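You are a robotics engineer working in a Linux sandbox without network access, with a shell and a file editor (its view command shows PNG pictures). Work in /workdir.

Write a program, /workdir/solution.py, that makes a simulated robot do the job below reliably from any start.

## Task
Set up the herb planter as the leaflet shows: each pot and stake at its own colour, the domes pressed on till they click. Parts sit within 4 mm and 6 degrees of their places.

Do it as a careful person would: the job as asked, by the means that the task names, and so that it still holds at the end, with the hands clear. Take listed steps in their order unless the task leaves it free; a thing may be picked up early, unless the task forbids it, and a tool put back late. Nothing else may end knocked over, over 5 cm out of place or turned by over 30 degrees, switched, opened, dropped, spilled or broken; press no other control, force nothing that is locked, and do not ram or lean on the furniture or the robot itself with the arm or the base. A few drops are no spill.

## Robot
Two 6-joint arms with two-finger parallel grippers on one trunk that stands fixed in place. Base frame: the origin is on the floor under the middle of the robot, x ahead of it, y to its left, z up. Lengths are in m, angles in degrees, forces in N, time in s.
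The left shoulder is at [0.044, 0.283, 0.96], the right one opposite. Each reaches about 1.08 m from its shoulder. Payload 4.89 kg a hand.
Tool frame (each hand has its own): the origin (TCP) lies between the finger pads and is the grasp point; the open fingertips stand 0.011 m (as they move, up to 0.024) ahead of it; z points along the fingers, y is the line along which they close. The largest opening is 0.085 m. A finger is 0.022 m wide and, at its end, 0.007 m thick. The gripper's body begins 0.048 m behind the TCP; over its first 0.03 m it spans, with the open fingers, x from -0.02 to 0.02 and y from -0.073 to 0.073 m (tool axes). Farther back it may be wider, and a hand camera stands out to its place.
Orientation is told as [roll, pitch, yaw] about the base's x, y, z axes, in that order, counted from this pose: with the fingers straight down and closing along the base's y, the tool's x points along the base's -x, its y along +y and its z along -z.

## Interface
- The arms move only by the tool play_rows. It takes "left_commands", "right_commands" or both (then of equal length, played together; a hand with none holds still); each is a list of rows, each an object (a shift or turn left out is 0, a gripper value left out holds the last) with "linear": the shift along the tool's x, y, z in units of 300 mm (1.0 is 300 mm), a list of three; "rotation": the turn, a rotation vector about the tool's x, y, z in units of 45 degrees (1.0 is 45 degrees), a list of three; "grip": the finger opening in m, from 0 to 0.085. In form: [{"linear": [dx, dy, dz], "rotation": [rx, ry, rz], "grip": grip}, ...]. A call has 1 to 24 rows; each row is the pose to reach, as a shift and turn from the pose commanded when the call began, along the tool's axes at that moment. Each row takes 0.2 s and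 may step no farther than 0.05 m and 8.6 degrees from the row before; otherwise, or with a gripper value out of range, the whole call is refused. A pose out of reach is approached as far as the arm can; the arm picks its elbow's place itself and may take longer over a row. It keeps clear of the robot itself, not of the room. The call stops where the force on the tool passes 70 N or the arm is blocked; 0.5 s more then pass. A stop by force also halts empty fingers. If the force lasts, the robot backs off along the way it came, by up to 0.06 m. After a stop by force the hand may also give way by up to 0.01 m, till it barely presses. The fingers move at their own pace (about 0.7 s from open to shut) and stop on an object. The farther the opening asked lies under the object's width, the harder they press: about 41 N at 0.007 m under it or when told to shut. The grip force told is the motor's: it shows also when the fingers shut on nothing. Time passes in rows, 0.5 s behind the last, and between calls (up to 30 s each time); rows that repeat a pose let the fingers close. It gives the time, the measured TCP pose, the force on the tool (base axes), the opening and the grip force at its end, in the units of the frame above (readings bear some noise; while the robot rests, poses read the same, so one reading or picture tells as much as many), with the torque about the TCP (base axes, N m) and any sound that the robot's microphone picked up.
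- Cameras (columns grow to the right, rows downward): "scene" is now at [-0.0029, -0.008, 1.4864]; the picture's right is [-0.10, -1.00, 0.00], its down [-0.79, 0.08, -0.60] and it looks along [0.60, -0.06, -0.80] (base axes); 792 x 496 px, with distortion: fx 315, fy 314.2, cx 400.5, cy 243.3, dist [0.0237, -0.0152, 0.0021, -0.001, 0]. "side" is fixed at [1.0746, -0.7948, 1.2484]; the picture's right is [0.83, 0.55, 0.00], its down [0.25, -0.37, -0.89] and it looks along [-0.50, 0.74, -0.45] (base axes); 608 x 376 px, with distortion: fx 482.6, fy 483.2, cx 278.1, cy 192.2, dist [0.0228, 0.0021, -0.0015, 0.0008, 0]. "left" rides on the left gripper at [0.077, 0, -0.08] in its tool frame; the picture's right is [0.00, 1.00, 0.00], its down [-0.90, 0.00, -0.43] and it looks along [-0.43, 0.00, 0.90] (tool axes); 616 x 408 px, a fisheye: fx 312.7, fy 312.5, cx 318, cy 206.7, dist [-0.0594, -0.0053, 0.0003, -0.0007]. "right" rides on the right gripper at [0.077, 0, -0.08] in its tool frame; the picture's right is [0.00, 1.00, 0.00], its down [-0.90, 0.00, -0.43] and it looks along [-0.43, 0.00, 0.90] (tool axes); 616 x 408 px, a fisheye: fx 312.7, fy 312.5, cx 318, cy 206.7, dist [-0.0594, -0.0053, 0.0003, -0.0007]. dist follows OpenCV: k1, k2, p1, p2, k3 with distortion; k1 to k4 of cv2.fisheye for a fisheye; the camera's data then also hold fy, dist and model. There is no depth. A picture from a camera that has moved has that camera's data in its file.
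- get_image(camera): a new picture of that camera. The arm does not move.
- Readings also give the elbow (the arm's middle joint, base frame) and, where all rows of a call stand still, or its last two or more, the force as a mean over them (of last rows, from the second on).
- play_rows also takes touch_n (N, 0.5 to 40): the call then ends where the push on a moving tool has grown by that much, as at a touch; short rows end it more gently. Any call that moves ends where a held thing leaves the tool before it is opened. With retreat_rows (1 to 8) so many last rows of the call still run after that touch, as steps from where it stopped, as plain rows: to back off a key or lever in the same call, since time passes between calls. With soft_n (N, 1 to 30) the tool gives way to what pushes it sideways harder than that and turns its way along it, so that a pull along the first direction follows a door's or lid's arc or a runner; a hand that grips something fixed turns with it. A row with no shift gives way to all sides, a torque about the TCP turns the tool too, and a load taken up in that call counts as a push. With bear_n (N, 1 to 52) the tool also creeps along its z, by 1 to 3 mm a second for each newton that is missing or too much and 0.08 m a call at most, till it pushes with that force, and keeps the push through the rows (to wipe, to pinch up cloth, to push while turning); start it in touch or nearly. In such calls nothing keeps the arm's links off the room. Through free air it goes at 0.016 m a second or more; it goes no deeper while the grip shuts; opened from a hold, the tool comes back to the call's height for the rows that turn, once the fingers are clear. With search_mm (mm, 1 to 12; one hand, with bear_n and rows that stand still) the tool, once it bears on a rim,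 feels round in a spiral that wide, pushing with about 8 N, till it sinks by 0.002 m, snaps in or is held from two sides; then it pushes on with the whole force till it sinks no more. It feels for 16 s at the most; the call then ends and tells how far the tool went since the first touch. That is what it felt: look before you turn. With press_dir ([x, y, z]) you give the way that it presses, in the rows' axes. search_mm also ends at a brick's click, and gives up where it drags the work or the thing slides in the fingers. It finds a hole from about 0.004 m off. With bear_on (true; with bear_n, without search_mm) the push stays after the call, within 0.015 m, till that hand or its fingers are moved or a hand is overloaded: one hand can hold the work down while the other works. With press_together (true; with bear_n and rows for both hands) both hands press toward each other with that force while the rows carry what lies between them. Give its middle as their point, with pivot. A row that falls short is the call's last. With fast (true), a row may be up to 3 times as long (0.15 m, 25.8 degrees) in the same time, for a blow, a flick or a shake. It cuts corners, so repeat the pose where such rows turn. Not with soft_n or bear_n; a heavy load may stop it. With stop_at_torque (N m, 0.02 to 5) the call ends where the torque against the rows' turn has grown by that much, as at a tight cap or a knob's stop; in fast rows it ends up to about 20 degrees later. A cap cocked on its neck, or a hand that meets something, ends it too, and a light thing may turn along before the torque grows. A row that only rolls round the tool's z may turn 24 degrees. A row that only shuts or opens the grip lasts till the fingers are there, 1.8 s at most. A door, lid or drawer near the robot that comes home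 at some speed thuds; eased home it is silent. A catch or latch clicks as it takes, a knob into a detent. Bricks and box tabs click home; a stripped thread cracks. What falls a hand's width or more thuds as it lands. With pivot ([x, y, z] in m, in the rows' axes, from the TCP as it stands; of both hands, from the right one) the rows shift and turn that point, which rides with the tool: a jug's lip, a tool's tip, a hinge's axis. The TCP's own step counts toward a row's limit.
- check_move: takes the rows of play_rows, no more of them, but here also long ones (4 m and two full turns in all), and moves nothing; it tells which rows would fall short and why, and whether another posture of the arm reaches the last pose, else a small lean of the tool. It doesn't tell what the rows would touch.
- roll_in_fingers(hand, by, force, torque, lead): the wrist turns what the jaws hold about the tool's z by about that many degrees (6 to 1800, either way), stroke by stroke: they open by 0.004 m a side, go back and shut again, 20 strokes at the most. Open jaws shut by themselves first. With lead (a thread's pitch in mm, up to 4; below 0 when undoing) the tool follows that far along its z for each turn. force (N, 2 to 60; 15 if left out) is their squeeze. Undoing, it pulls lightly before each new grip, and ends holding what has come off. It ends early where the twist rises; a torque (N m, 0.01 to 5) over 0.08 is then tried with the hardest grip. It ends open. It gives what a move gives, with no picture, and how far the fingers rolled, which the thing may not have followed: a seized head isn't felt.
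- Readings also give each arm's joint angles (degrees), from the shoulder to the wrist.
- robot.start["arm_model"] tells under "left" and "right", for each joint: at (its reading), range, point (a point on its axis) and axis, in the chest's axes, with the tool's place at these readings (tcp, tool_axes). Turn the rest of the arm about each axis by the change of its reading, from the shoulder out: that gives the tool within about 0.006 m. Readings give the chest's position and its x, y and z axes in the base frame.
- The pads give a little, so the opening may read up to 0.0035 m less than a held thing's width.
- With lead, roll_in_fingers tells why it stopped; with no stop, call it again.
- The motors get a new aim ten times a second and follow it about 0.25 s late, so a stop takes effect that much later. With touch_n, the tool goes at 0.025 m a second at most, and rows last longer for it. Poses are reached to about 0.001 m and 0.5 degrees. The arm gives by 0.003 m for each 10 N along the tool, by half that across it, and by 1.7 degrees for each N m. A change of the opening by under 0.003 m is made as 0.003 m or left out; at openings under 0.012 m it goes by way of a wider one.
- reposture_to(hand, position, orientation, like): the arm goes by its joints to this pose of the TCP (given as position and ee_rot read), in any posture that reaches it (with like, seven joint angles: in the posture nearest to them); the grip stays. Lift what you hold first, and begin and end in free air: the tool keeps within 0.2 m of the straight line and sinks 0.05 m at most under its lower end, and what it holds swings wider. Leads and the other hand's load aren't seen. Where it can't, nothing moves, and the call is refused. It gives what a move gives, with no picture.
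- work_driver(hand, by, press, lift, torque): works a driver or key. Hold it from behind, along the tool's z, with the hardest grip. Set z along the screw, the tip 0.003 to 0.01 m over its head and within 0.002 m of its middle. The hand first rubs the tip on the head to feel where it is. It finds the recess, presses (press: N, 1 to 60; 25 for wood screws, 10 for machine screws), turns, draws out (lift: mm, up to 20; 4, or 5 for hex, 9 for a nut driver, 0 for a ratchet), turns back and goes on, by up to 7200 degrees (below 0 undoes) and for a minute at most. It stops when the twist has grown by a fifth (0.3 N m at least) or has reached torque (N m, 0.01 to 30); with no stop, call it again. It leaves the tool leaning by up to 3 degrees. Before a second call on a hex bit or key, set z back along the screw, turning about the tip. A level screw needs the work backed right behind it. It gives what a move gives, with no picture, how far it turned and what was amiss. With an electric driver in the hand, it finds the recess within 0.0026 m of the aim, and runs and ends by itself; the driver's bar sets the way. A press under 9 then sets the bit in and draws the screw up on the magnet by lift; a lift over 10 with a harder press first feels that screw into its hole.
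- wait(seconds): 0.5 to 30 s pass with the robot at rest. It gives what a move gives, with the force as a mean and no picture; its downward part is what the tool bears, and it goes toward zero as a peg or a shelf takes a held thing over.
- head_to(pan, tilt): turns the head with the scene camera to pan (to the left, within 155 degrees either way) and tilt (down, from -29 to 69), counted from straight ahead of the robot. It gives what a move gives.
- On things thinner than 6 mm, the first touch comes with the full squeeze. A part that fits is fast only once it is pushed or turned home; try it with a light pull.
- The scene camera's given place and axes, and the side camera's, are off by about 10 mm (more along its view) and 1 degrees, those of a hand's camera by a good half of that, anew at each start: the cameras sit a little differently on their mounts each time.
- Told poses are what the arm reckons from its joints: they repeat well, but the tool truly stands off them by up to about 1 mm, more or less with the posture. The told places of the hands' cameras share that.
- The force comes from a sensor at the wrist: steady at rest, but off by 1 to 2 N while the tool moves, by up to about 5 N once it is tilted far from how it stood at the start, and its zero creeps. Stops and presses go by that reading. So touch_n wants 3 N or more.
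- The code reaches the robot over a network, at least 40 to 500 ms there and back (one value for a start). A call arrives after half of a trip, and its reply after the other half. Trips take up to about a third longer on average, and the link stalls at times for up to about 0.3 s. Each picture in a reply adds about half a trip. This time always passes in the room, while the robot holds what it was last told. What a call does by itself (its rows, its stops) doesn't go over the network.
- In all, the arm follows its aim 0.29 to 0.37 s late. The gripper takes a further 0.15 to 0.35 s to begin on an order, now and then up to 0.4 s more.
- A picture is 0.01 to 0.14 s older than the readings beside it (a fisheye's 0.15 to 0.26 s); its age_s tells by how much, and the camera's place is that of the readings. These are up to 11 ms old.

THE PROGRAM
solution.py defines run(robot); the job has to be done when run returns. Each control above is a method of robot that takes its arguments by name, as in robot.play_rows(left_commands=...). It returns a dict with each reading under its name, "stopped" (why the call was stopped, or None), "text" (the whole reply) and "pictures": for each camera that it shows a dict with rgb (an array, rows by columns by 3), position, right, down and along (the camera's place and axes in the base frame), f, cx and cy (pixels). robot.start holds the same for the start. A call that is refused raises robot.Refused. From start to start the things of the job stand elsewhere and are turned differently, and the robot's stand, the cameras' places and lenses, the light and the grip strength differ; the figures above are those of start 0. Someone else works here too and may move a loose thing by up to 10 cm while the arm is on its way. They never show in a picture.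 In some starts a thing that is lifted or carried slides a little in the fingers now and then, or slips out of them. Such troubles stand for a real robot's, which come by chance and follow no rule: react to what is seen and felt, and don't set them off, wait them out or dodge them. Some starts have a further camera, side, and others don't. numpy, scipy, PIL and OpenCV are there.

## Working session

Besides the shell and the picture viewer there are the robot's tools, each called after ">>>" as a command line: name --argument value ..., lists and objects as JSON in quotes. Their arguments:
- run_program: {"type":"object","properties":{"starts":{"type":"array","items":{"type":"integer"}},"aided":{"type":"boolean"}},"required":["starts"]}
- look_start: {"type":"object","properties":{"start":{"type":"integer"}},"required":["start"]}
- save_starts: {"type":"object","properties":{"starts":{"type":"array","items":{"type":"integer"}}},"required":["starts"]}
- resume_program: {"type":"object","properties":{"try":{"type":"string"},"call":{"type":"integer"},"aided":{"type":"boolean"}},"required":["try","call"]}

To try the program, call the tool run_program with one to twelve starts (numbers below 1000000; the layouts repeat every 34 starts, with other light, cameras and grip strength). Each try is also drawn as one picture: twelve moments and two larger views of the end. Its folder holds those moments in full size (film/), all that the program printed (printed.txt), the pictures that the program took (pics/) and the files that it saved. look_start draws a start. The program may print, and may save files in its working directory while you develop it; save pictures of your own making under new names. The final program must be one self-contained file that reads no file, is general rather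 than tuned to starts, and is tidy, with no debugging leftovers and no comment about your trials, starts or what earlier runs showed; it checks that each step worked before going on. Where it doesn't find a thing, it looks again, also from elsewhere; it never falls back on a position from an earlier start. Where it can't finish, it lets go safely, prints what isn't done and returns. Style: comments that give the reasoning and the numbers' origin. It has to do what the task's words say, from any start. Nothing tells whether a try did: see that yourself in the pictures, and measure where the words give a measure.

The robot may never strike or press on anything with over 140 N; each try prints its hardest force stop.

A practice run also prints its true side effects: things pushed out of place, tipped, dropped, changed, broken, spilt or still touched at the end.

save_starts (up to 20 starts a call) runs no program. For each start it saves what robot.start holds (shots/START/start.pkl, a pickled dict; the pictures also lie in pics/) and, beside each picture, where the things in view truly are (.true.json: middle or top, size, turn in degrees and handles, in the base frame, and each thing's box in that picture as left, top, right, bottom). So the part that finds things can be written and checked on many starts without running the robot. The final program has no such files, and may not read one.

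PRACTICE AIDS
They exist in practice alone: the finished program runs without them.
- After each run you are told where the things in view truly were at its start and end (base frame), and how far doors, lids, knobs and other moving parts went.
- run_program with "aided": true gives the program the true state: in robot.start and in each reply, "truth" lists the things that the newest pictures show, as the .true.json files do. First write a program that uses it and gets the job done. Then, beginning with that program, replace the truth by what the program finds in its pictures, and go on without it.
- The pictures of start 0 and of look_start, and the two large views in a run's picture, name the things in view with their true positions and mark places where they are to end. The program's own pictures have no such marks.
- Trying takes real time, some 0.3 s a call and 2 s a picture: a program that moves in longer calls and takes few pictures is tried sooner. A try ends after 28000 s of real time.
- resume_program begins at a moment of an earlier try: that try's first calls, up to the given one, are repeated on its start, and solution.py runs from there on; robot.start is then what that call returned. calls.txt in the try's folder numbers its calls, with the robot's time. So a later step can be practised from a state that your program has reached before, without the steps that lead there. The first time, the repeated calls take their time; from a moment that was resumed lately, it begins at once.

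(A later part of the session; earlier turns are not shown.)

View /workdir/runs/029_start107/film.png

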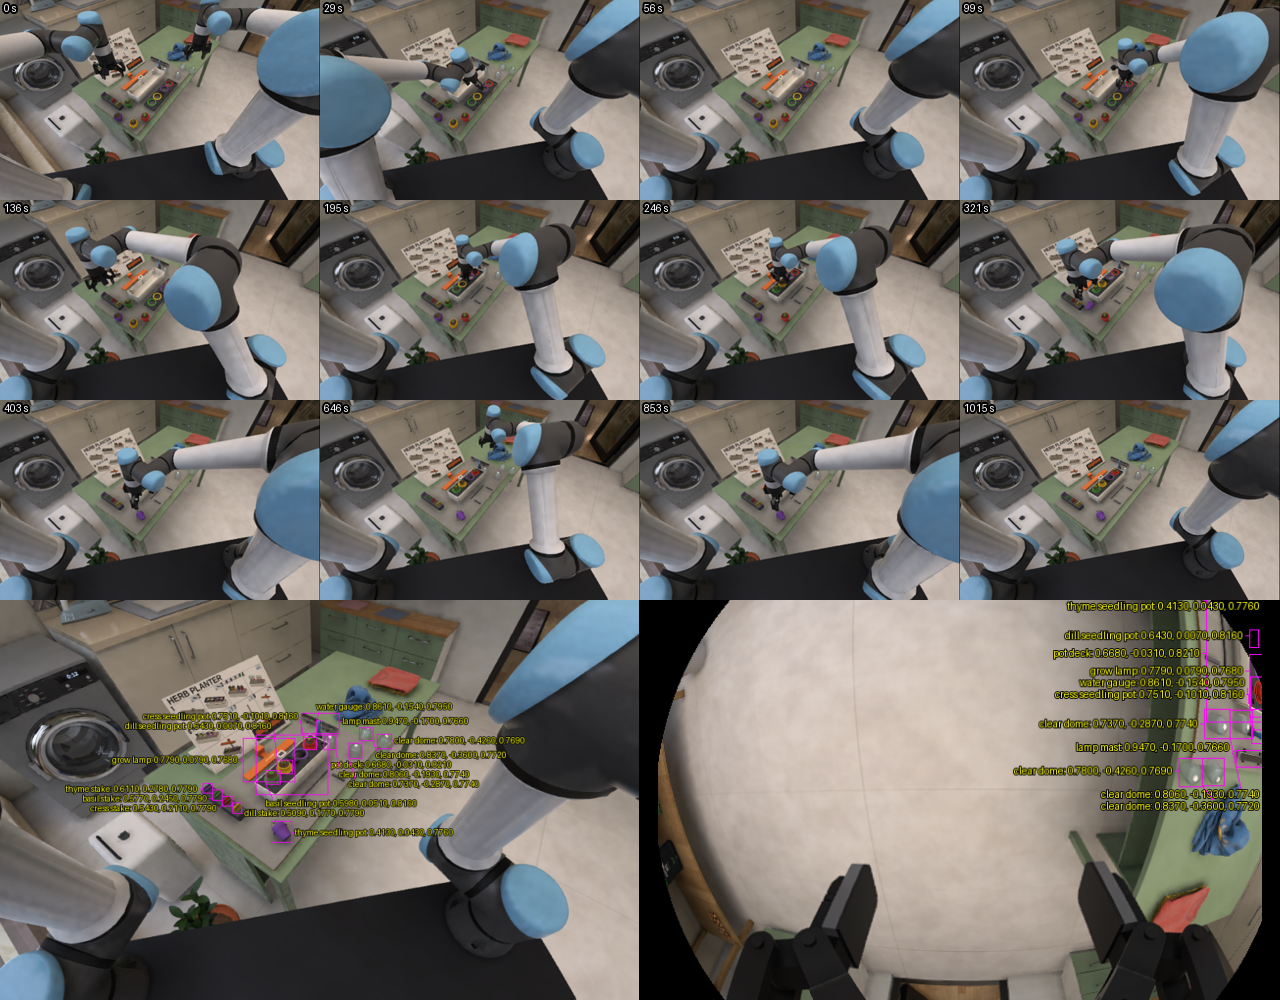

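```bash
cd /workdir && md5sum solution.py && wc -l src/*.py solution.py && cat runs/029_start107/printed.txt && cat src/e_job.py
```

```text
97b9100e1cf9756547b976e2c7ba9ad4  solution.py
   155 src/a_geom.py
   248 src/b_parts.py
   342 src/c_vision.py
   189 src/d_arm.py
   709 src/e_job.py
   108 src/z_dev.py
  1618 solution.py
  3369 total
the part slipped out of the fingers
the purple pot isn't where it was seen
the purple pot isn't where it was seen
the purple pot isn't to be seen
the purple pot isn't to be seen
the purple pot isn't to be seen
giving up on the purple pot
Not done: purple pot, dome for the green pot, dome for the yellow pot, dome for the purple pot, dome for the red pot, green stake, yellow stake, purple stake, red stake, gauge, mast, lamp
# ----------------------------------------------------------------------------------- the job

SEEN = 0.25  # a fit's quality is 0.35 to 0.8 on the thing itself, and mostly under 0.2 on clutter
SURE = 0.33  # asked where many poses are tried, or where a wrong one would lead the fingers
GONE = 0.15  # with less than this share of its edges a thing isn't there any more

Plan = collections.namedtuple("Plan", "cost arm grasp pick place final")


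def note(*what):
    pass


class Job:
    def __init__(self, robot):
        self.robot = robot
        self.arms = [Arm(robot, side) for side in ("left", "right")]
        self.parts = make_parts()
        self.tank, self.deck = self.parts[:2]
        self.active = None  # the arm at work; the other one is parked
        self.board = None   # the height of the kit's board
        self.kit = None     # the tank's first pose, by which board and leaflet are known
        self.holders = []   # poses of the holders in which stakes and gauge stood
        self.spots = []     # where parts stood on the bare board: places to set one down
        self.mistaken = []  # (shape, place) where a closer look found nothing
        self.before = []    # views of the board before anything was taken from it

    # -- where things are

    def others(self, *but):
        things = [(p.shape, p.pose) for p in self.parts if p.pose is not None and p not in but]
        return things + ([] if self.kit is None else [(LEAFLET, self.kit)])

    def obstacles(self, *but):
        return self.others(*but) + [(HOLDER, T) for T in self.holders]

    def relief(self, margin):
        """Gives a function for the height of the highest known thing within margin of points."""
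        def cells(places):  # 10 mm wide, over all that the arms reach
            return tuple((places[:, :2] / 10 + 150).astype(int).clip(0, 299).T)

        tops = np.full((300, 300), float(self.board))
        for shape, T in self.obstacles():
            places = apply(T, shape.bulk.points)
            np.maximum.at(tops, cells(places), places[:, 2])
        tops = ndimage.maximum_filter(tops, margin // 5 + 1)
        return lambda places: tops[cells(places)]

    def room(self, arm, tool, opening, part):
        """The least room that hand and arm have in this pose, but for the part they go for."""
        shape, links = hand(int(opening)), arm.links(tool)
        gaps = [min(gap(shape, tool, other, T), other.distance(apply(inv(T), links)).min() - 65)
                for other, T in self.obstacles(part)]
        # Beside the board a part lies lower. Fingers may brush the ground, as they feel their way.
        ground = min(self.board, part.shape.bottom(part.pose)) if part else self.board
        return min([shape.bottom(tool) - ground + 3] + gaps)

    def choose(self, arm, tools, costs, opening, part=None):
        """Of these tool poses the best that the arm reaches, also from above, with its cost."""
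        best, found = np.inf, None
        if not len(tools):
            return best, found
        lifted = [raised(T, 100) for T in tools]
        costs = costs + arm.strain(tools) + np.where(arm.solve(lifted)[1], 0, np.inf)
        for k in np.argsort(costs):
            if costs[k] >= best:
                break
            room = self.room(arm, tools[k], opening, part)
            cost = costs[k] + 0.5 * max(0, 7 - room) ** 2
            if room > 0.5 and cost < best:
                best, found = cost, tools[k]
        return best, found

    # -- moving about

    def travel(self, arm, goal, part=None, held=None, **options):
        """Goes up, across and down. An empty hand stays above the highest loose part, whether
        seen or not; a part is carried no higher than it takes to clear what lies under it."""
        points = hand(int(max(arm.opening, options.get("grip", 0)))).points
        floor, clear, pace = 78, 15, 40
        if part:
            # A held part may slide down the pads, and its far end may droop by some 12 degrees.
            points = np.r_[points, apply(held, part.shape.bulk.points)]
            floor, clear, pace = part.lift - 12, 20 + 0.2 * part.shape.radius, 30
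        tops, route = self.relief(20), arm.route(arm.tool, goal, pace)
        needs = [T[2, 3] + (tops(p).clip(self.board + floor) + clear - p[:, 2]).max()
                 for T in route for p in [apply(T, points)]]
        needs = np.maximum(ndimage.maximum_filter1d(needs, 3), min(arm.tool[2, 3], goal[2, 3]))
        if not part:
            needs = np.maximum(needs, [T[2, 3] for T in route])
        needs[[0, -1]] = np.maximum(needs[[0, -1]], (arm.tool[2, 3], goal[2, 3]))
        heights = np.minimum(np.maximum.accumulate(needs), np.maximum.accumulate(needs[::-1])[::-1])
        route = [raised(T, height - T[2, 3]) for T, height in zip(route, heights)]
        # The arm lags by 0.3 s; repeating the corners keeps it from cutting them.
        up = [route[0]] * 2 if heights[0] > arm.tool[2, 3] + 3 else []
        down = [route[-1]] * 2 + [goal] if heights[-1] > goal[2, 3] + 3 else []
        arm.go(*up, *route[1:-1], route[-1] if down else goal, *down, pace=pace + 5, **options)

    def park(self, arm):
        """Raises the hand and swings it out to its own side, clear of the other arm's work."""
        side = np.sign(arm.pivots[0, 1])
        self.travel(arm, shift(*arm.pivots[0, :2], self.board + 450) @ turn(Z, 45 * side)
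                    @ shift(420) @ DOWN)

    def use(self, arm):
        if self.active not in (arm, None):
            self.park(self.active)
        self.active = arm

    def look_at(self, point, distance, like=None, arms=None, slant=None):
        """Takes a picture of a point: with the tool turned about as in like, or from the
        direction slant, or else from above. Gives it in a list, empty if no hand gets there."""
        def cost(arm, T):
            if like is not None:
                return 0.1 * norm(rotvec(inv(like) @ T))
            lean, roll = angle(T[:3, 2], -Z), norm(rotvec(inv(arm.tool) @ T))
            if slant is None:
                return 0.2 * lean + 0.02 * roll
            return 0.05 * lean + 0.02 * roll + 0.3 * angle((T @ CAMERA)[:3, 3] - point, slant)

        # 18 degrees off the tool's axis the point shows well, and above the fingers.
        back = inv(shift(*CAMERA[:3, 3]) @ turn(Y, -18) @ shift(z=distance))
        tools = [shift(*point) @ turn(Z, yaw) @ turn(Y, lean) @ DOWN @ turn(Y, -18) @ back
                 for yaw in range(0, 360, 15) for lean in range(-40, 41, 20)]
        for _ in range(5):
            options = []
            for arm in arms or self.arms:
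                costs = np.array([cost(arm, T) for T in tools]) + 6 * (arm is not self.active)
                options.append((*self.choose(arm, tools, costs, 85), arm))
            _, tool, arm = min(options, key=lambda option: option[0])
            if tool is None:
                break
            with contextlib.suppress(Trouble):
                self.use(arm)
                if arm.can(tool):
                    self.travel(arm, tool, settle=3, grip=85)
                    return [arm.look()]
                arm.barred.append(tool)
        return []

    # -- finding things

    def find_deck(self):
        """The head looks for the deck, first as it stands, then with the arms out of the way."""
        pictures = self.robot.start["pictures"]
        for pan in (None, 0, -30, 30):
            if pan is not None:
                self.robot.head_to(pan=pan, tilt=50)
                pictures = self.robot.get_image(camera="scene")["pictures"]
            # All that the arms reach, at about the height of a table.
            self.deck.pose = spot_deck(View(pictures["scene"]), (550, 0, 760), 750)
            self.board = 760 if self.deck.pose is None else self.deck.pose[2, 3] - 18
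            if pan is None:
                for arm in self.arms:
                    self.park(arm)
            if self.deck.pose is not None:
                return
        raise Lost("the deck isn't to be seen")

    def calibrate(self, arm):
        """Finds how the hand's camera sits on its mount, from the deck seen from all round.
        Turns about the vertical show the sideways error, leans the error along the tool.
        Gives the pictures, or none if it didn't work."""
        deck, arm.mount = self.deck, np.eye(4)
        views = self.look_at(deck.centre, 320, arms=[arm])
        found = spot_deck(views[0], deck.centre, 300) if views else None
        if found is None:
            return []
        deck.pose = Fit(views, DECK, found, (3, 3, 6, 0, 0, 1)).pose
        for yaw, lean, distance in ((90, 20, 210), (90, -20, 190), (180, 20, 220), (180, -20, 220),
                                    (0, -20, 220), (0, 20, 220), (-90, 0, 190)):
            like = deck.pose @ turn(Z, yaw) @ turn(Y, lean) @ DOWN
            views += self.look_at(deck.centre, distance, like, [arm])
        for size in (1, 0.3):  # the task tells of some 6 mm and 0.6 degrees
            fit = Fit(views, DECK, deck.pose, size * np.array((6, 6, 6, 0, 0, 1)),
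                      mount_spread=size * np.array((5, 5, 5, 0.6, 0.6, 0.6)))
            deck.pose, arm.mount = fit.pose, arm.mount @ fit.mount
        note("calibrated", deck, fit)
        deck.views, self.board = views[-3:], deck.pose[2, 3] - 18
        return views if fit.support.min() > SEEN else []

    def survey(self):
        """Pictures of the board and its borders, most spots from two or more of them."""
        stations = [(x, -110) for x in (360, 150, -60, -270)] + [(x, 80) for x in (-270, -60, 150, 360)]
        return [view for x, y in stations for view in self.look_at(apply(self.kit, (x, y, -65)), 310)]

    def measure(self, part, views, guess, *sizes):
        """Fits a loose part in the views, once for each size: that scales how far off it may be."""
        tilt = 12 if part.strayed and part.base else part.tilt
        # The tank stands on the board, whose height is known better than its white rim shows it.
        spread = np.array((6, 6, 4 * (part is not self.tank), tilt, tilt, 300 / part.shape.radius))
        for size in sizes:
            centre = apply(guess, (0, 0, 47) if part.shape is DOME else part.shape.centre)
            holder = [(HOLDER, guess)] if part.holder and not part.strayed else []
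            fit = Fit(views, part.shape, guess, size * spread, pose(centre), self.obstacles(part) + holder)
            guess = fit.pose
        return fit

    def free(self, part, T, slack):
        """Whether a part could lie there: by the kit, and not within something else."""
        middle = apply(T, part.shape.centre)
        if self.kit is not None and AREA.distance(apply(inv(self.kit), [middle]))[0] > 0:
            return False
        if part.shape.bottom(T) < self.board - BOARD - 2 * slack:
            return False
        if sum(shape is part.shape and norm(place - middle) < 15 for shape, place in self.mistaken) > 1:
            return False
        return all(gap(part.shape, T, *thing) > -slack for thing in self.others(part))

    def nearest(self, views, point, count):
        tall = [(shape, T) for shape, T in self.others() if shape is LEAFLET]
        return sorted((view for view in views if view.sees(point[None], tall)[0]),
                      key=lambda view: norm(view.camera[:3, 3] - point))[:count]

    def usual_poses(self, part, views, centre, half):
        """Scores and guesses for a part that lies as it does in the kit."""
        turns = range(0, 360, int(500 / part.shape.radius)) if part.twins is not ROUND else [0]
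        tall = [(shape, T) for shape, T in self.others(part) if shape in (TANK, LEAFLET)]
        guesses = spot(views, part.shape, part.cue, raised(part.rest, self.board),
                       np.add(self.board, part.cuts), turns, centre, half, tall)
        return list(itertools.islice((g for g in guesses if self.free(part, g[1], 7)), 20))

    def resting(self, part, tilt):
        """The part's pose at rest on the board, with its middle over the origin."""
        rest = turn(X, tilt) @ shift(*-part.shape.centre)
        return raised(rest, self.board - part.shape.bottom(rest))

    def likeness(self, part, fit):
        """Whether a find showed there already while the part still lay somewhere else."""
        origins = [p.origin for p in self.parts if p.shape is part.shape and p.origin is not None]
        if part.origin is None or any(gap(part.shape, T, part.shape, fit.pose) < 5 for T in origins):
            return False
        views = self.nearest(self.before, apply(fit.pose, part.shape.centre), 3)
        return Fit(views, part.shape, fit.pose, (0.5,) * 6).share > 0.6 * fit.share

    def accept(self, part, fit):
        part.pose, part.views = fit.pose, fit.views
        # A stake's faces look alike. A standing one keeps facing the way it does; a lying one
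        # gets its upper face, and so the leaning hand, to the side away from the domes.
        if "stake" in part.name and fit.pose[:3, 1] @ (self.kit[:3, 1] - 2 * Z) < 0:
            part.pose = fit.pose @ turn(Z, 180)
        note("found", part, fit)

    def find(self, part, views, centre, half):
        """Searches the views for a part that lies as it does in the kit."""
        fits = []
        for score, guess in self.usual_poses(part, views, centre, half):
            fit = self.measure(part, self.nearest(views, apply(guess, part.shape.centre), 3), guess, 1, 0.4)
            note("candidate", part, fit, score)
            if min(fit.quality, fit.share) > SEEN and self.free(part, fit.pose, 2.5):
                fits.append((fit.quality + score / 4, fit))
        if fits:
            self.accept(part, max(fits, key=lambda f: f[0])[1])

    def hunt(self, part, views, centre, half):
        """Searches the views for a part that may lie any way round, also on other things."""
        part.strayed = True
        guesses = [T for _, T in self.usual_poses(part, views, centre, half)[:6]]
        if part is self.deck:
            guesses += [T for T in (spot_deck(view, centre, half) for view in views) if T is not None]
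        ground, rests = self.board - BOARD, [self.resting(part, tilt) for tilt in part.stands]
        for rest in (None, *rests):
            heights = ground + np.arange(3, 150, 9) if rest is None else [apply(rest, part.shape.centre)[2]]
< truncated lines 282-422 >
        part.tries += 2  # this changes only if its fellows make way or it was measured wrongly
        raise Trouble(f"no grasp reaches the {part.name}")

    def approach(self, part):
        """Brings the open hand just over the part and measures it once more from there."""
        for _ in range(4):
            plan = self.plan(part)
            arm, grip, expected = plan.arm, inv(part.pose) @ plan.pick, part.centre
            self.travel(arm, plan.pick @ shift(z=-60), settle=3, grip=plan.grasp.width + 16)
            view = arm.look()
            fit = self.measure(part, [view], part.pose, 0.4)
            note("hover", part, fit)
            if fit.share < SURE:
                self.mistaken.append((part.shape, part.centre))
                part.lose()
                raise Trouble(f"the {part.name} isn't where it was seen")
            if norm(apply(fit.pose, part.shape.centre) - expected) > 5:
                part.views = []  # it has been moved since they were taken
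            fit = self.measure(part, [view, *part.views[:4]], fit.pose, 0.3)
            note("hover2", part, fit)
            part.pose, part.views = fit.pose, fit.views
            pick = part.pose @ grip
            if norm(part.centre - expected) < 4 and angle(pick[:3, 2], plan.pick[:3, 2]) < 5:
                return plan._replace(pick=pick)
        raise Trouble(f"the {part.name} doesn't keep still")

    def fetch(self, part):
        """Takes the part and lifts it."""
        _, arm, grasp, pick, _, _ = plan = self.approach(part)
        arm.go(pick @ shift(z=-40))
        if arm.feel(pick, 6) > 3:
            arm.barred.append(pick)
            arm.release(grasp.width + 16)
            raise Trouble(f"the fingers met something beside the {part.name}")
        arm.go(pick, settle=1)
        arm.grip(grasp.squeeze)
        note("gripped", part, arm)
        if part.origin is None:
            part.origin = part.pose
        part.lose()
        return plan

    def check_hold(self, part, plan):
        if not plan.arm.holds(plan.grasp):
            raise Trouble(f"the {part.name} isn't in the fingers")

    def set_down(self, part, plan, tool):
        """Lowers the held part till it touches, at a tool pose or else where the hand is."""
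        arm, held = plan.arm, inv(plan.grasp.tool)
        with contextlib.suppress(Trouble):
            self.travel(arm, raised(tool, part.lift), part, held, settle=2)
        if arm.holds(plan.grasp):
            arm.feel(raised(arm.tool, self.board - 20 - part.shape.bottom(arm.tool @ held)))
        part.pose, part.views = arm.tool @ held, []
        if not arm.holds(plan.grasp):
            part.lose()
        note("setdown", part)
        arm.release(plan.grasp.width + 12)

    def see_held(self, part, arm, held, high=None):
        """Measures in one picture how a part sits in the fingers, and where its base is.

        It can only slide along the pads and turn between them. A picture tells depth poorly,
        so a slide counts only if it fits clearly better. Once the foot has touched the hole's
        rim, so much higher than expected, its height settles where it is on the line of sight.
        """
        view, guess = arm.look(), arm.tool @ held
        fit, slid = (Fit([view], part.shape, guess, spread, arm.tool, self.others(), toned=False)
                     for spread in ((0.7, 0.3, 0.7, 0.2, 0.7, 0.5), (4, 0.3, 4, 0.3, 6, 1)))
        shares = fit.share, slid.share
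        if slid.share > fit.share + 0.08:
            fit = slid
        if high is not None:
            sight, error = (fit.pose - view.camera)[:3, 3], (fit.pose - guess)[2, 3] + high
            if abs(error) < 5:  # else it has touched something other than the rim
                fit.pose = shift(*(-error * sight / sight[2])) @ fit.pose
        note("held", part, fit, arm, held, *shares, high)
        if fit.share < GONE:
            raise Trouble(f"the {part.name} doesn't show in the fingers")
        if not self.refresh(part.base, [view], [(part.shape, fit.pose)]):
            self.tank.lose()  # so that the whole planter is looked over
            raise Trouble(f"the {part.base.name} isn't where it was")
        return inv(arm.tool) @ fit.pose

    def insert(self, part, plan):
        """Brings the held part over its hole and feels it in, by light touches."""
        arm, held = plan.arm, inv(plan.grasp.tool)
        seat = inv(part.base.pose) @ plan.place @ held

        def miss(tool):
            return (inv(part.base.pose) @ tool @ held - seat)[:3, 3]

        self.travel(arm, raised(plan.place, part.hover), part, held, settle=3)
        self.check_hold(part, plan)
        held = self.see_held(part, arm, held)
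        # Where the hole may lie, seen from the aim. Across the camera's view the picture is
        # good to 0.4 mm, along it to 0.7 mm, and now and then it errs by three times that.
        line = np.arange(-40, 41) / 10
        offsets = np.stack(np.meshgrid(line, line, indexing="ij"), -1)
        across = unit((inv(part.base.pose) @ arm.tool)[:2, 1])
        square = (offsets @ across / 0.4) ** 2 + (offsets @ (across[::-1] * (1, -1)) / 0.7) ** 2
        belief = np.exp(-square / 2) + 0.02 * np.exp(-square / 18)
        for peck in range(30):
            chance = ndimage.uniform_filter(belief, [int(20 * p) + 1 for p in part.play], mode="constant")
            offset = offsets[np.unravel_index(chance.argmax(), chance.shape)]
            aim = part.base.pose @ shift(*offset) @ seat @ inv(held)
            for _ in range(3):  # each move ends some 0.5 mm off, by chance
                arm.go(raised(aim, part.depth + 4), pace=10, settle=1)
                if (abs(miss(arm.tool)[:2] - offset) < np.add(part.play, 0.1).clip(0, 0.7)).all():
                    break
            arm.feel(raised(aim, -3))
            touched = arm.tool
            note("peck", part, offset, miss(touched), arm)
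            self.check_hold(part, plan)
            high = miss(touched)[2] - part.depth
            if high < -min(7, 0.4 * part.depth):
                break
            if peck % 3 == 0:
                # Another height each time puts the foot before another background.
                rise = (0.7, 1.3, 1)[peck // 3 % 3] * (part.hover - part.depth)
                arm.go(raised(touched, rise), pace=10, settle=3)
                held = self.see_held(part, arm, held, high)
            else:
                arm.go(raised(touched, 2))
            tried = (abs(offsets - miss(touched)[:2]) < part.play).all(-1)
            belief *= 1 - 0.85 * ndimage.gaussian_filter(tried * 1.0, 1.5)
        else:
            arm.barred.append(plan.place)  # another grasp may do better
            raise Trouble(f"the {part.name} doesn't go in")
        for force in (7, 12):
            if miss(arm.tool)[2] > 1.5:
                arm.feel(raised(arm.tool, -miss(arm.tool)[2] - 3), force)
                note("push", part, offset, miss(arm.tool), arm)
        part.pose = arm.tool @ held
        arm.release(plan.grasp.width + 7)

    def refresh(self, part, views, more=()):
        """A fresh measure of something that a part goes into; it may have been nudged.
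        Tells whether it is there, as far as can be seen."""
        spread, pivot = np.array((0.7, 0.7, 0.2, 0.05, 0.05, 0.2)), part.pose
        if part.name == "mast":  # it leans by up to 1.2 degrees in its socket
            spread, pivot = np.array((0.4, 0.4, 0.3, 0.8, 0.8, 0.5)), part.pose @ shift(z=20)
        for size in (1, 6):
            fit = Fit(views, part.shape, part.pose, spread * (size, size, 1, 1, 1, size), pivot,
                      self.others(part) + list(more))
            note("base", part, fit)
            if fit.share > SURE:
                part.pose = fit.pose
                break
        return fit.share > GONE or fit.length < 12

    def check(self, part, views):
        """Measures a part in its hole. A picture tells depth poorly, so the part counts as off
        its seat only if that fits better."""
        home = part.home
        # The hole holds it sideways, but the mast's top may sway.
        play = np.add(part.play, 0.3).clip(0, 1) + np.radians(part.base.wobble) * abs(part.seat[2, 3])
        fit, off = (Fit(views, part.shape, raised(home, up), (*play, *spread),
                        home @ shift(z=part.depth / 2), self.others(part), toned=part.shape is DOME)
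                    for up, spread in ((0, (0.3, part.wobble, part.wobble, 1)),
                                       (max(0, (part.pose - home)[2, 3]), (3, 2, 2, 1.5))))
        shares = fit.share, off.share
        if off.share > fit.share + 0.03:
            fit = off
        note("check", part, fit, inv(home) @ fit.pose, *shares)
        if fit.length > 12:  # else too little of it shows
            part.pose, part.views = fit.pose, views
            if fit.quality < GONE:
                part.lose()

    def click(self, dome):
        """Presses on the knob with shut fingertips till the dome is heard to click."""
        knob = shift(*apply(dome.pose, (0, 0, 47)))
        tools = [knob @ turn(Z, yaw) @ DOWN @ shift(z=-fingertip(0)) for yaw in range(0, 360, 15)]
        for arm in sorted(self.arms, key=lambda arm: arm is not self.active):
            costs = np.array([0.05 * norm(rotvec(inv(arm.tool) @ T)) for T in tools])
            tool = self.choose(arm, tools, costs, 0, dome)[1]
            if tool is not None:
                break
        else:
            raise Trouble("no hand reaches the dome's knob")
        self.use(arm)
        self.travel(arm, raised(tool, 45), settle=4, grip=0)
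        arm.heard_snap = False
        arm.go(raised(tool, 6))
        arm.feel(raised(tool, -5))
        note("pressed", dome, arm, 4)
        for force in (30, 52):  # push fits take 5 to 45 N
            if not arm.heard_snap:
                arm.move(arm.tool, settle=10, bear_n=force)
                note("pressed", dome, arm, force)
        dome.clicked = arm.heard_snap
        arm.move(raised(arm.tool, 50), pace=20)

    def carry(self, part):
        """Takes a part to its place, or to where it can be taken in a better way."""
        if part.shape is LAMP:  # once held, it may hide the mast's top
            arms, top = [self.plan(part).arm], part.base.pose @ shift(z=180)
            self.refresh(part.base, [view for slant in (Z - top[:3, 0] / 2, Z - top[:3, 1] / 2)
                                     for view in self.look_at(top[:3, 3], 170, None, arms, slant)])
        plan = self.fetch(part)
        arm = plan.arm
        try:
            self.check_hold(part, plan)
            arm.go(raised(arm.tool, part.lift), pace=8)
            self.check_hold(part, plan)
            part.clicked = arm.heard_snap = False
            if plan.final:
                self.insert(part, plan)
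        except Trouble:
            if arm.holds(plan.grasp):
                self.set_down(part, plan, plan.pick)
            else:
                part.last = apply(arm.tool @ inv(plan.grasp.tool), part.shape.centre)
                arm.release(plan.grasp.width + 16)
            raise
        if plan.final:
            part.clicked, view = arm.heard_snap, arm.look()
            self.refresh(part.base, [view])
            self.check(part, [view])
            if not part.sits():
                raise Trouble(f"the {part.name} doesn't seem to be home")
        else:
            self.set_down(part, plan, plan.place)
            self.look_round(apply(plan.place, (0, 0, 0)))

    def install(self, part):
        """One try at getting a part, which has been found, into its place."""
        if not part.sits():
            self.carry(part)
        if part.sits():
            part.pose = part.pose @ part.twin
            if part.shape is DOME and not part.clicked:
                self.click(part)
            part.placed = part.shape is not DOME or part.clicked
            if not part.placed:
                self.carry(part)  # lifted off and set on anew, it may click at the next try

    def lay_out(self):
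        """Calibrates the hands' cameras and finds all the parts."""
        self.find_deck()
        views = {arm: self.calibrate(arm) or self.calibrate(arm) for arm in self.arms}
        self.arms = [arm for arm in self.arms if views[arm]]
        if not self.arms:
            raise Lost("the hands' cameras don't make out the deck")
        views = sum(views.values(), [])
        for distance in (400, 330):
            views += self.look_at(apply(self.deck.pose, (0, 130, 0)), distance)
            if self.find_planter(views, self.deck.centre):
                break
        else:
            raise Lost("the tank isn't to be seen")
        self.kit = self.tank.pose
        views = self.before = self.survey()
        self.tank.pose = self.measure(self.tank, views, self.tank.pose, 1, 0.3).pose
        for part in self.parts[2:]:
            self.find(part, views, self.tank.centre, 540)
            if part.pose is not None and part.holder:
                self.holders.append(part.pose)
            if part.pose is not None and 0 in part.stands and abs(part.pose[2, 3] - self.board) < 3:
                self.spots.append(apply(self.kit, apply(inv(self.kit), part.centre).clip(*MIDDLE))[:2])
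        for part in self.parts[2:]:
            if part.pose is None:
                self.hunt(part, views, self.tank.centre, 540)
                if part.pose is not None:
                    part.lose()
                    self.look_round(part.last)

    def work(self):
        """Takes the first step that isn't done, till a last look all round shows them all done.
        Within a step, a part that gave trouble waits till the others are out of its way."""
        while True:
            part = min((p for p in self.parts if not p.placed), key=lambda p: (p.step, p.tries), default=None)
            if part is None:
                self.look_round(self.tank.centre, 380)
                if all(part.placed for part in self.parts):
                    return
                continue
            part.tries += 1
            if part.tries > 12:
                raise Lost(f"giving up on the {part.name}")
            try:
                if part.pose is None:
                    self.search(part)
                else:
                    self.install(part)
            except Trouble as trouble:
                print(trouble)
                note("trouble", part)
                self.look_round(part.centre if part.pose is not None else
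                                part.last if part.last is not None else self.kit[:3, 3])


def run(robot):
    job = Job(robot)
    try:
        job.lay_out()
        job.work()
    except (Lost, Trouble, robot.Refused) as trouble:
        print(trouble)
    if job.active:
        with contextlib.suppress(Trouble):
            job.park(job.active)
    left = [part.name for part in job.parts[1:] if not part.placed]
    print("Not done: " + ", ".join(left) if left else "The planter is set up.")
```

```bash
cd /workdir && sed -n 270,425p src/e_job.py
```

```text
        # It may also have dropped into its own place or a like one, where it overlaps its base.
        seats = [p.goal for p in self.parts if p.step == part.step and p.base.placed and not p.placed]
        fits = []
        for guess in guesses + seats:
            near = self.nearest(views, apply(guess, part.shape.centre), 4)
            fit = self.measure(part, near, guess, 0.7, 0.4, 0.3)
            seated = any(norm((fit.pose - T)[:3, 3]) < 6 for T in seats)
            note("candidate", part, fit, fit.share)
            if fit.share > SURE and fit.length > 25 and (
                    seated or self.free(part, fit.pose, 3) and not self.likeness(part, fit)):
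                # Of two good fits, that in which it lies at rest is the likelier.
                usual = any(angle((fit.pose @ twin)[2, :3], rest[2, :3]) < 7
                            for twin in part.twins for rest in (part.rest, *rests))
                fits.append(((fit.share - GONE) * fit.length ** 0.5 * (1.3 if usual else 1), fit))
        if fits:
            self.accept(part, max(fits, key=lambda f: f[0])[1])

    def take_stock(self, views, centre, half):
        """Brings what is known of the things round a place up to date."""
        def around(place):
            return place is None or norm((place - centre)[:2]) < half

        if (self.tank.pose is None or around(self.tank.centre)) and not self.find_planter(views, centre):
            return
        for part in self.parts[1:]:
            covered = part.cover and part.cover.placed
            if part.pose is not None and around(part.centre) and not covered:
                measure = self.check if part.sits(higher=12) else self.confirm
                measure(part, self.nearest(views, part.centre, 4))
                part.placed = part.placed and part.sits()
        for part in self.parts:
            if part.pose is None and around(part.last):
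                self.hunt(part, views, centre, half)

    def confirm(self, part, views):
        """Measures a loose part anew, if enough of it shows."""
        fit = self.measure(part, views, part.pose, 0.7, 0.3)
        note("stock", part, fit)
        if fit.length > 25 and fit.share < SEEN:
            part.lose()
        elif fit.length > 25 and norm((fit.pose - part.pose)[:3, 3]) > 3:
            self.accept(part, fit)

    def find_planter(self, views, centre):
        """Measures the tank anew or searches for it, and tells whether it is there.
        Whatever sits in it has gone along with it."""
        tank, was = self.tank, self.tank.pose
        inside = [(part, part.pose) for part in self.parts[1:] if part.placed]
        if was is not None:
            self.confirm(tank, self.nearest(views, tank.centre, 4))
        if tank.pose is None:
            for part, _ in inside:
                part.pose = None
            self.find(tank, views, centre, 380)
        tank.placed = tank.pose is not None
        for part, old in inside:
            moved = tank.placed and tank.pose is not was and part.base.pose is not None
            part.pose = part.goal if moved else old
        return tank.placed

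    def look_round(self, point, distance=270):
        """Takes stock of a place from four sides."""
        centre = np.r_[point[:2], self.board]
        views = [view for yaw, lean in ((0, 28), (90, 28), (0, -28), (90, -28)) for view in
                 self.look_at(centre, distance, slant=apply(turn(Z, yaw) @ turn(Y, lean), Z))]
        note("searching", self.tank, len(views))
        if views:
            self.take_stock(views, centre, 220)

    def search(self, part):
        """Looks for a part round where it was last, then all over the table."""
        if part.last is not None:
            self.look_round(part.last)
        if part.pose is None:
            self.take_stock(self.survey(), self.kit[:3, 3], 540)
            if part.pose is None:
                part.tries += 2  # after four such searches it is gone for good
                raise Trouble(f"the {part.name} isn't to be seen")
            place = part.centre
            part.lose()
            self.look_round(place)  # what shows from afar has to show from near by as well

    # -- handling a part

    def stopovers(self, part):
        """Free poses nearby in which a part can be set down for a new grip."""
        found = []
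        for tilt in part.stands:
            rest = self.resting(part, tilt)
            yaws = [0] if tilt == 0 and part.twins is ROUND else range(0, 360, 30)
            spots = sorted(self.spots, key=lambda spot: norm(spot - part.centre[:2]))
            poses = (shift(*spot) @ turn(Z, yaw) @ rest for spot in spots for yaw in yaws)
            poses = (T for T in poses if all(gap(part.shape, T, *o) > 9 for o in self.obstacles(part)))
            found += itertools.islice(poses, 72)
        return found

    def stages(self, part):
        """Lists of poses: the part's goal, then the stopovers one new grip from it, then two."""
        targets = [part.goal]
        yield targets
        stopovers = self.stopovers(part)
        for _ in range(2):
            ways = [(arm, grasp) for arm in self.arms for grasp in part.grasps
                    if self.reach(arm, part, grasp, targets, grasp.width + 7)[0] < np.inf]
            targets = [T for T in stopovers if any(
                self.reach(arm, part, grasp, [T], grasp.width + 16)[0] < 25 for arm, grasp in ways)]
            yield targets

    def reach(self, arm, part, grasp, poses, opening):
        """The best tool pose, leaning by under 60 degrees, for a grasp at any of a part's poses."""
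        tools = np.array([T @ twin @ grasp.tool for T in poses for twin in part.twins]).reshape(-1, 4, 4)
        leans = angle(tools[:, :3, 2], -Z)
        return self.choose(arm, tools[leans < 60], 0.05 * leans[leans < 60], opening, part)

    def plan(self, part):
        """The arm and grasp that serve both where the part lies and where it has to go."""
        for stage, targets in enumerate(self.stages(part)):
            for _ in range(8):
                best = Plan(np.inf, *[None] * 5)
                for grasp, arm in itertools.product(part.grasps, self.arms):
                    cost = grasp.cost + 3 * (arm is not self.active)
                    if cost < best.cost:
                        more, pick = self.reach(arm, part, grasp, [part.pose], grasp.width + 16)
                        cost += more
                    if cost < best.cost:
                        more, place = self.reach(arm, part, grasp, targets, grasp.width + 7)
                        if cost + more < best.cost:
                            best = Plan(cost + more, arm, grasp, pick, place, stage == 0)
                if best.arm is None:
                    break
                self.use(best.arm)
                note("plan", part, *best)
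                if best.arm.can(best.pick, best.place):
                    return best
                best.arm.barred.append(best.place if best.arm.can(best.pick) else best.pick)
        part.tries += 2  # this changes only if its fellows make way or it was measured wrongly
        raise Trouble(f"no grasp reaches the {part.name}")

    def approach(self, part):
        """Brings the open hand just over the part and measures it once more from there."""
        for _ in range(4):
            plan = self.plan(part)
            arm, grip, expected = plan.arm, inv(part.pose) @ plan.pick, part.centre
            self.travel(arm, plan.pick @ shift(z=-60), settle=3, grip=plan.grasp.width + 16)
            view = arm.look()
            fit = self.measure(part, [view], part.pose, 0.4)
            note("hover", part, fit)
            if fit.share < SURE:
                self.mistaken.append((part.shape, part.centre))
                part.lose()
                raise Trouble(f"the {part.name} isn't where it was seen")
            if norm(apply(fit.pose, part.shape.centre) - expected) > 5:
                part.views = []  # it has been moved since they were taken
            fit = self.measure(part, [view, *part.views[:4]], fit.pose, 0.3)
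            note("hover2", part, fit)
            part.pose, part.views = fit.pose, fit.views
```

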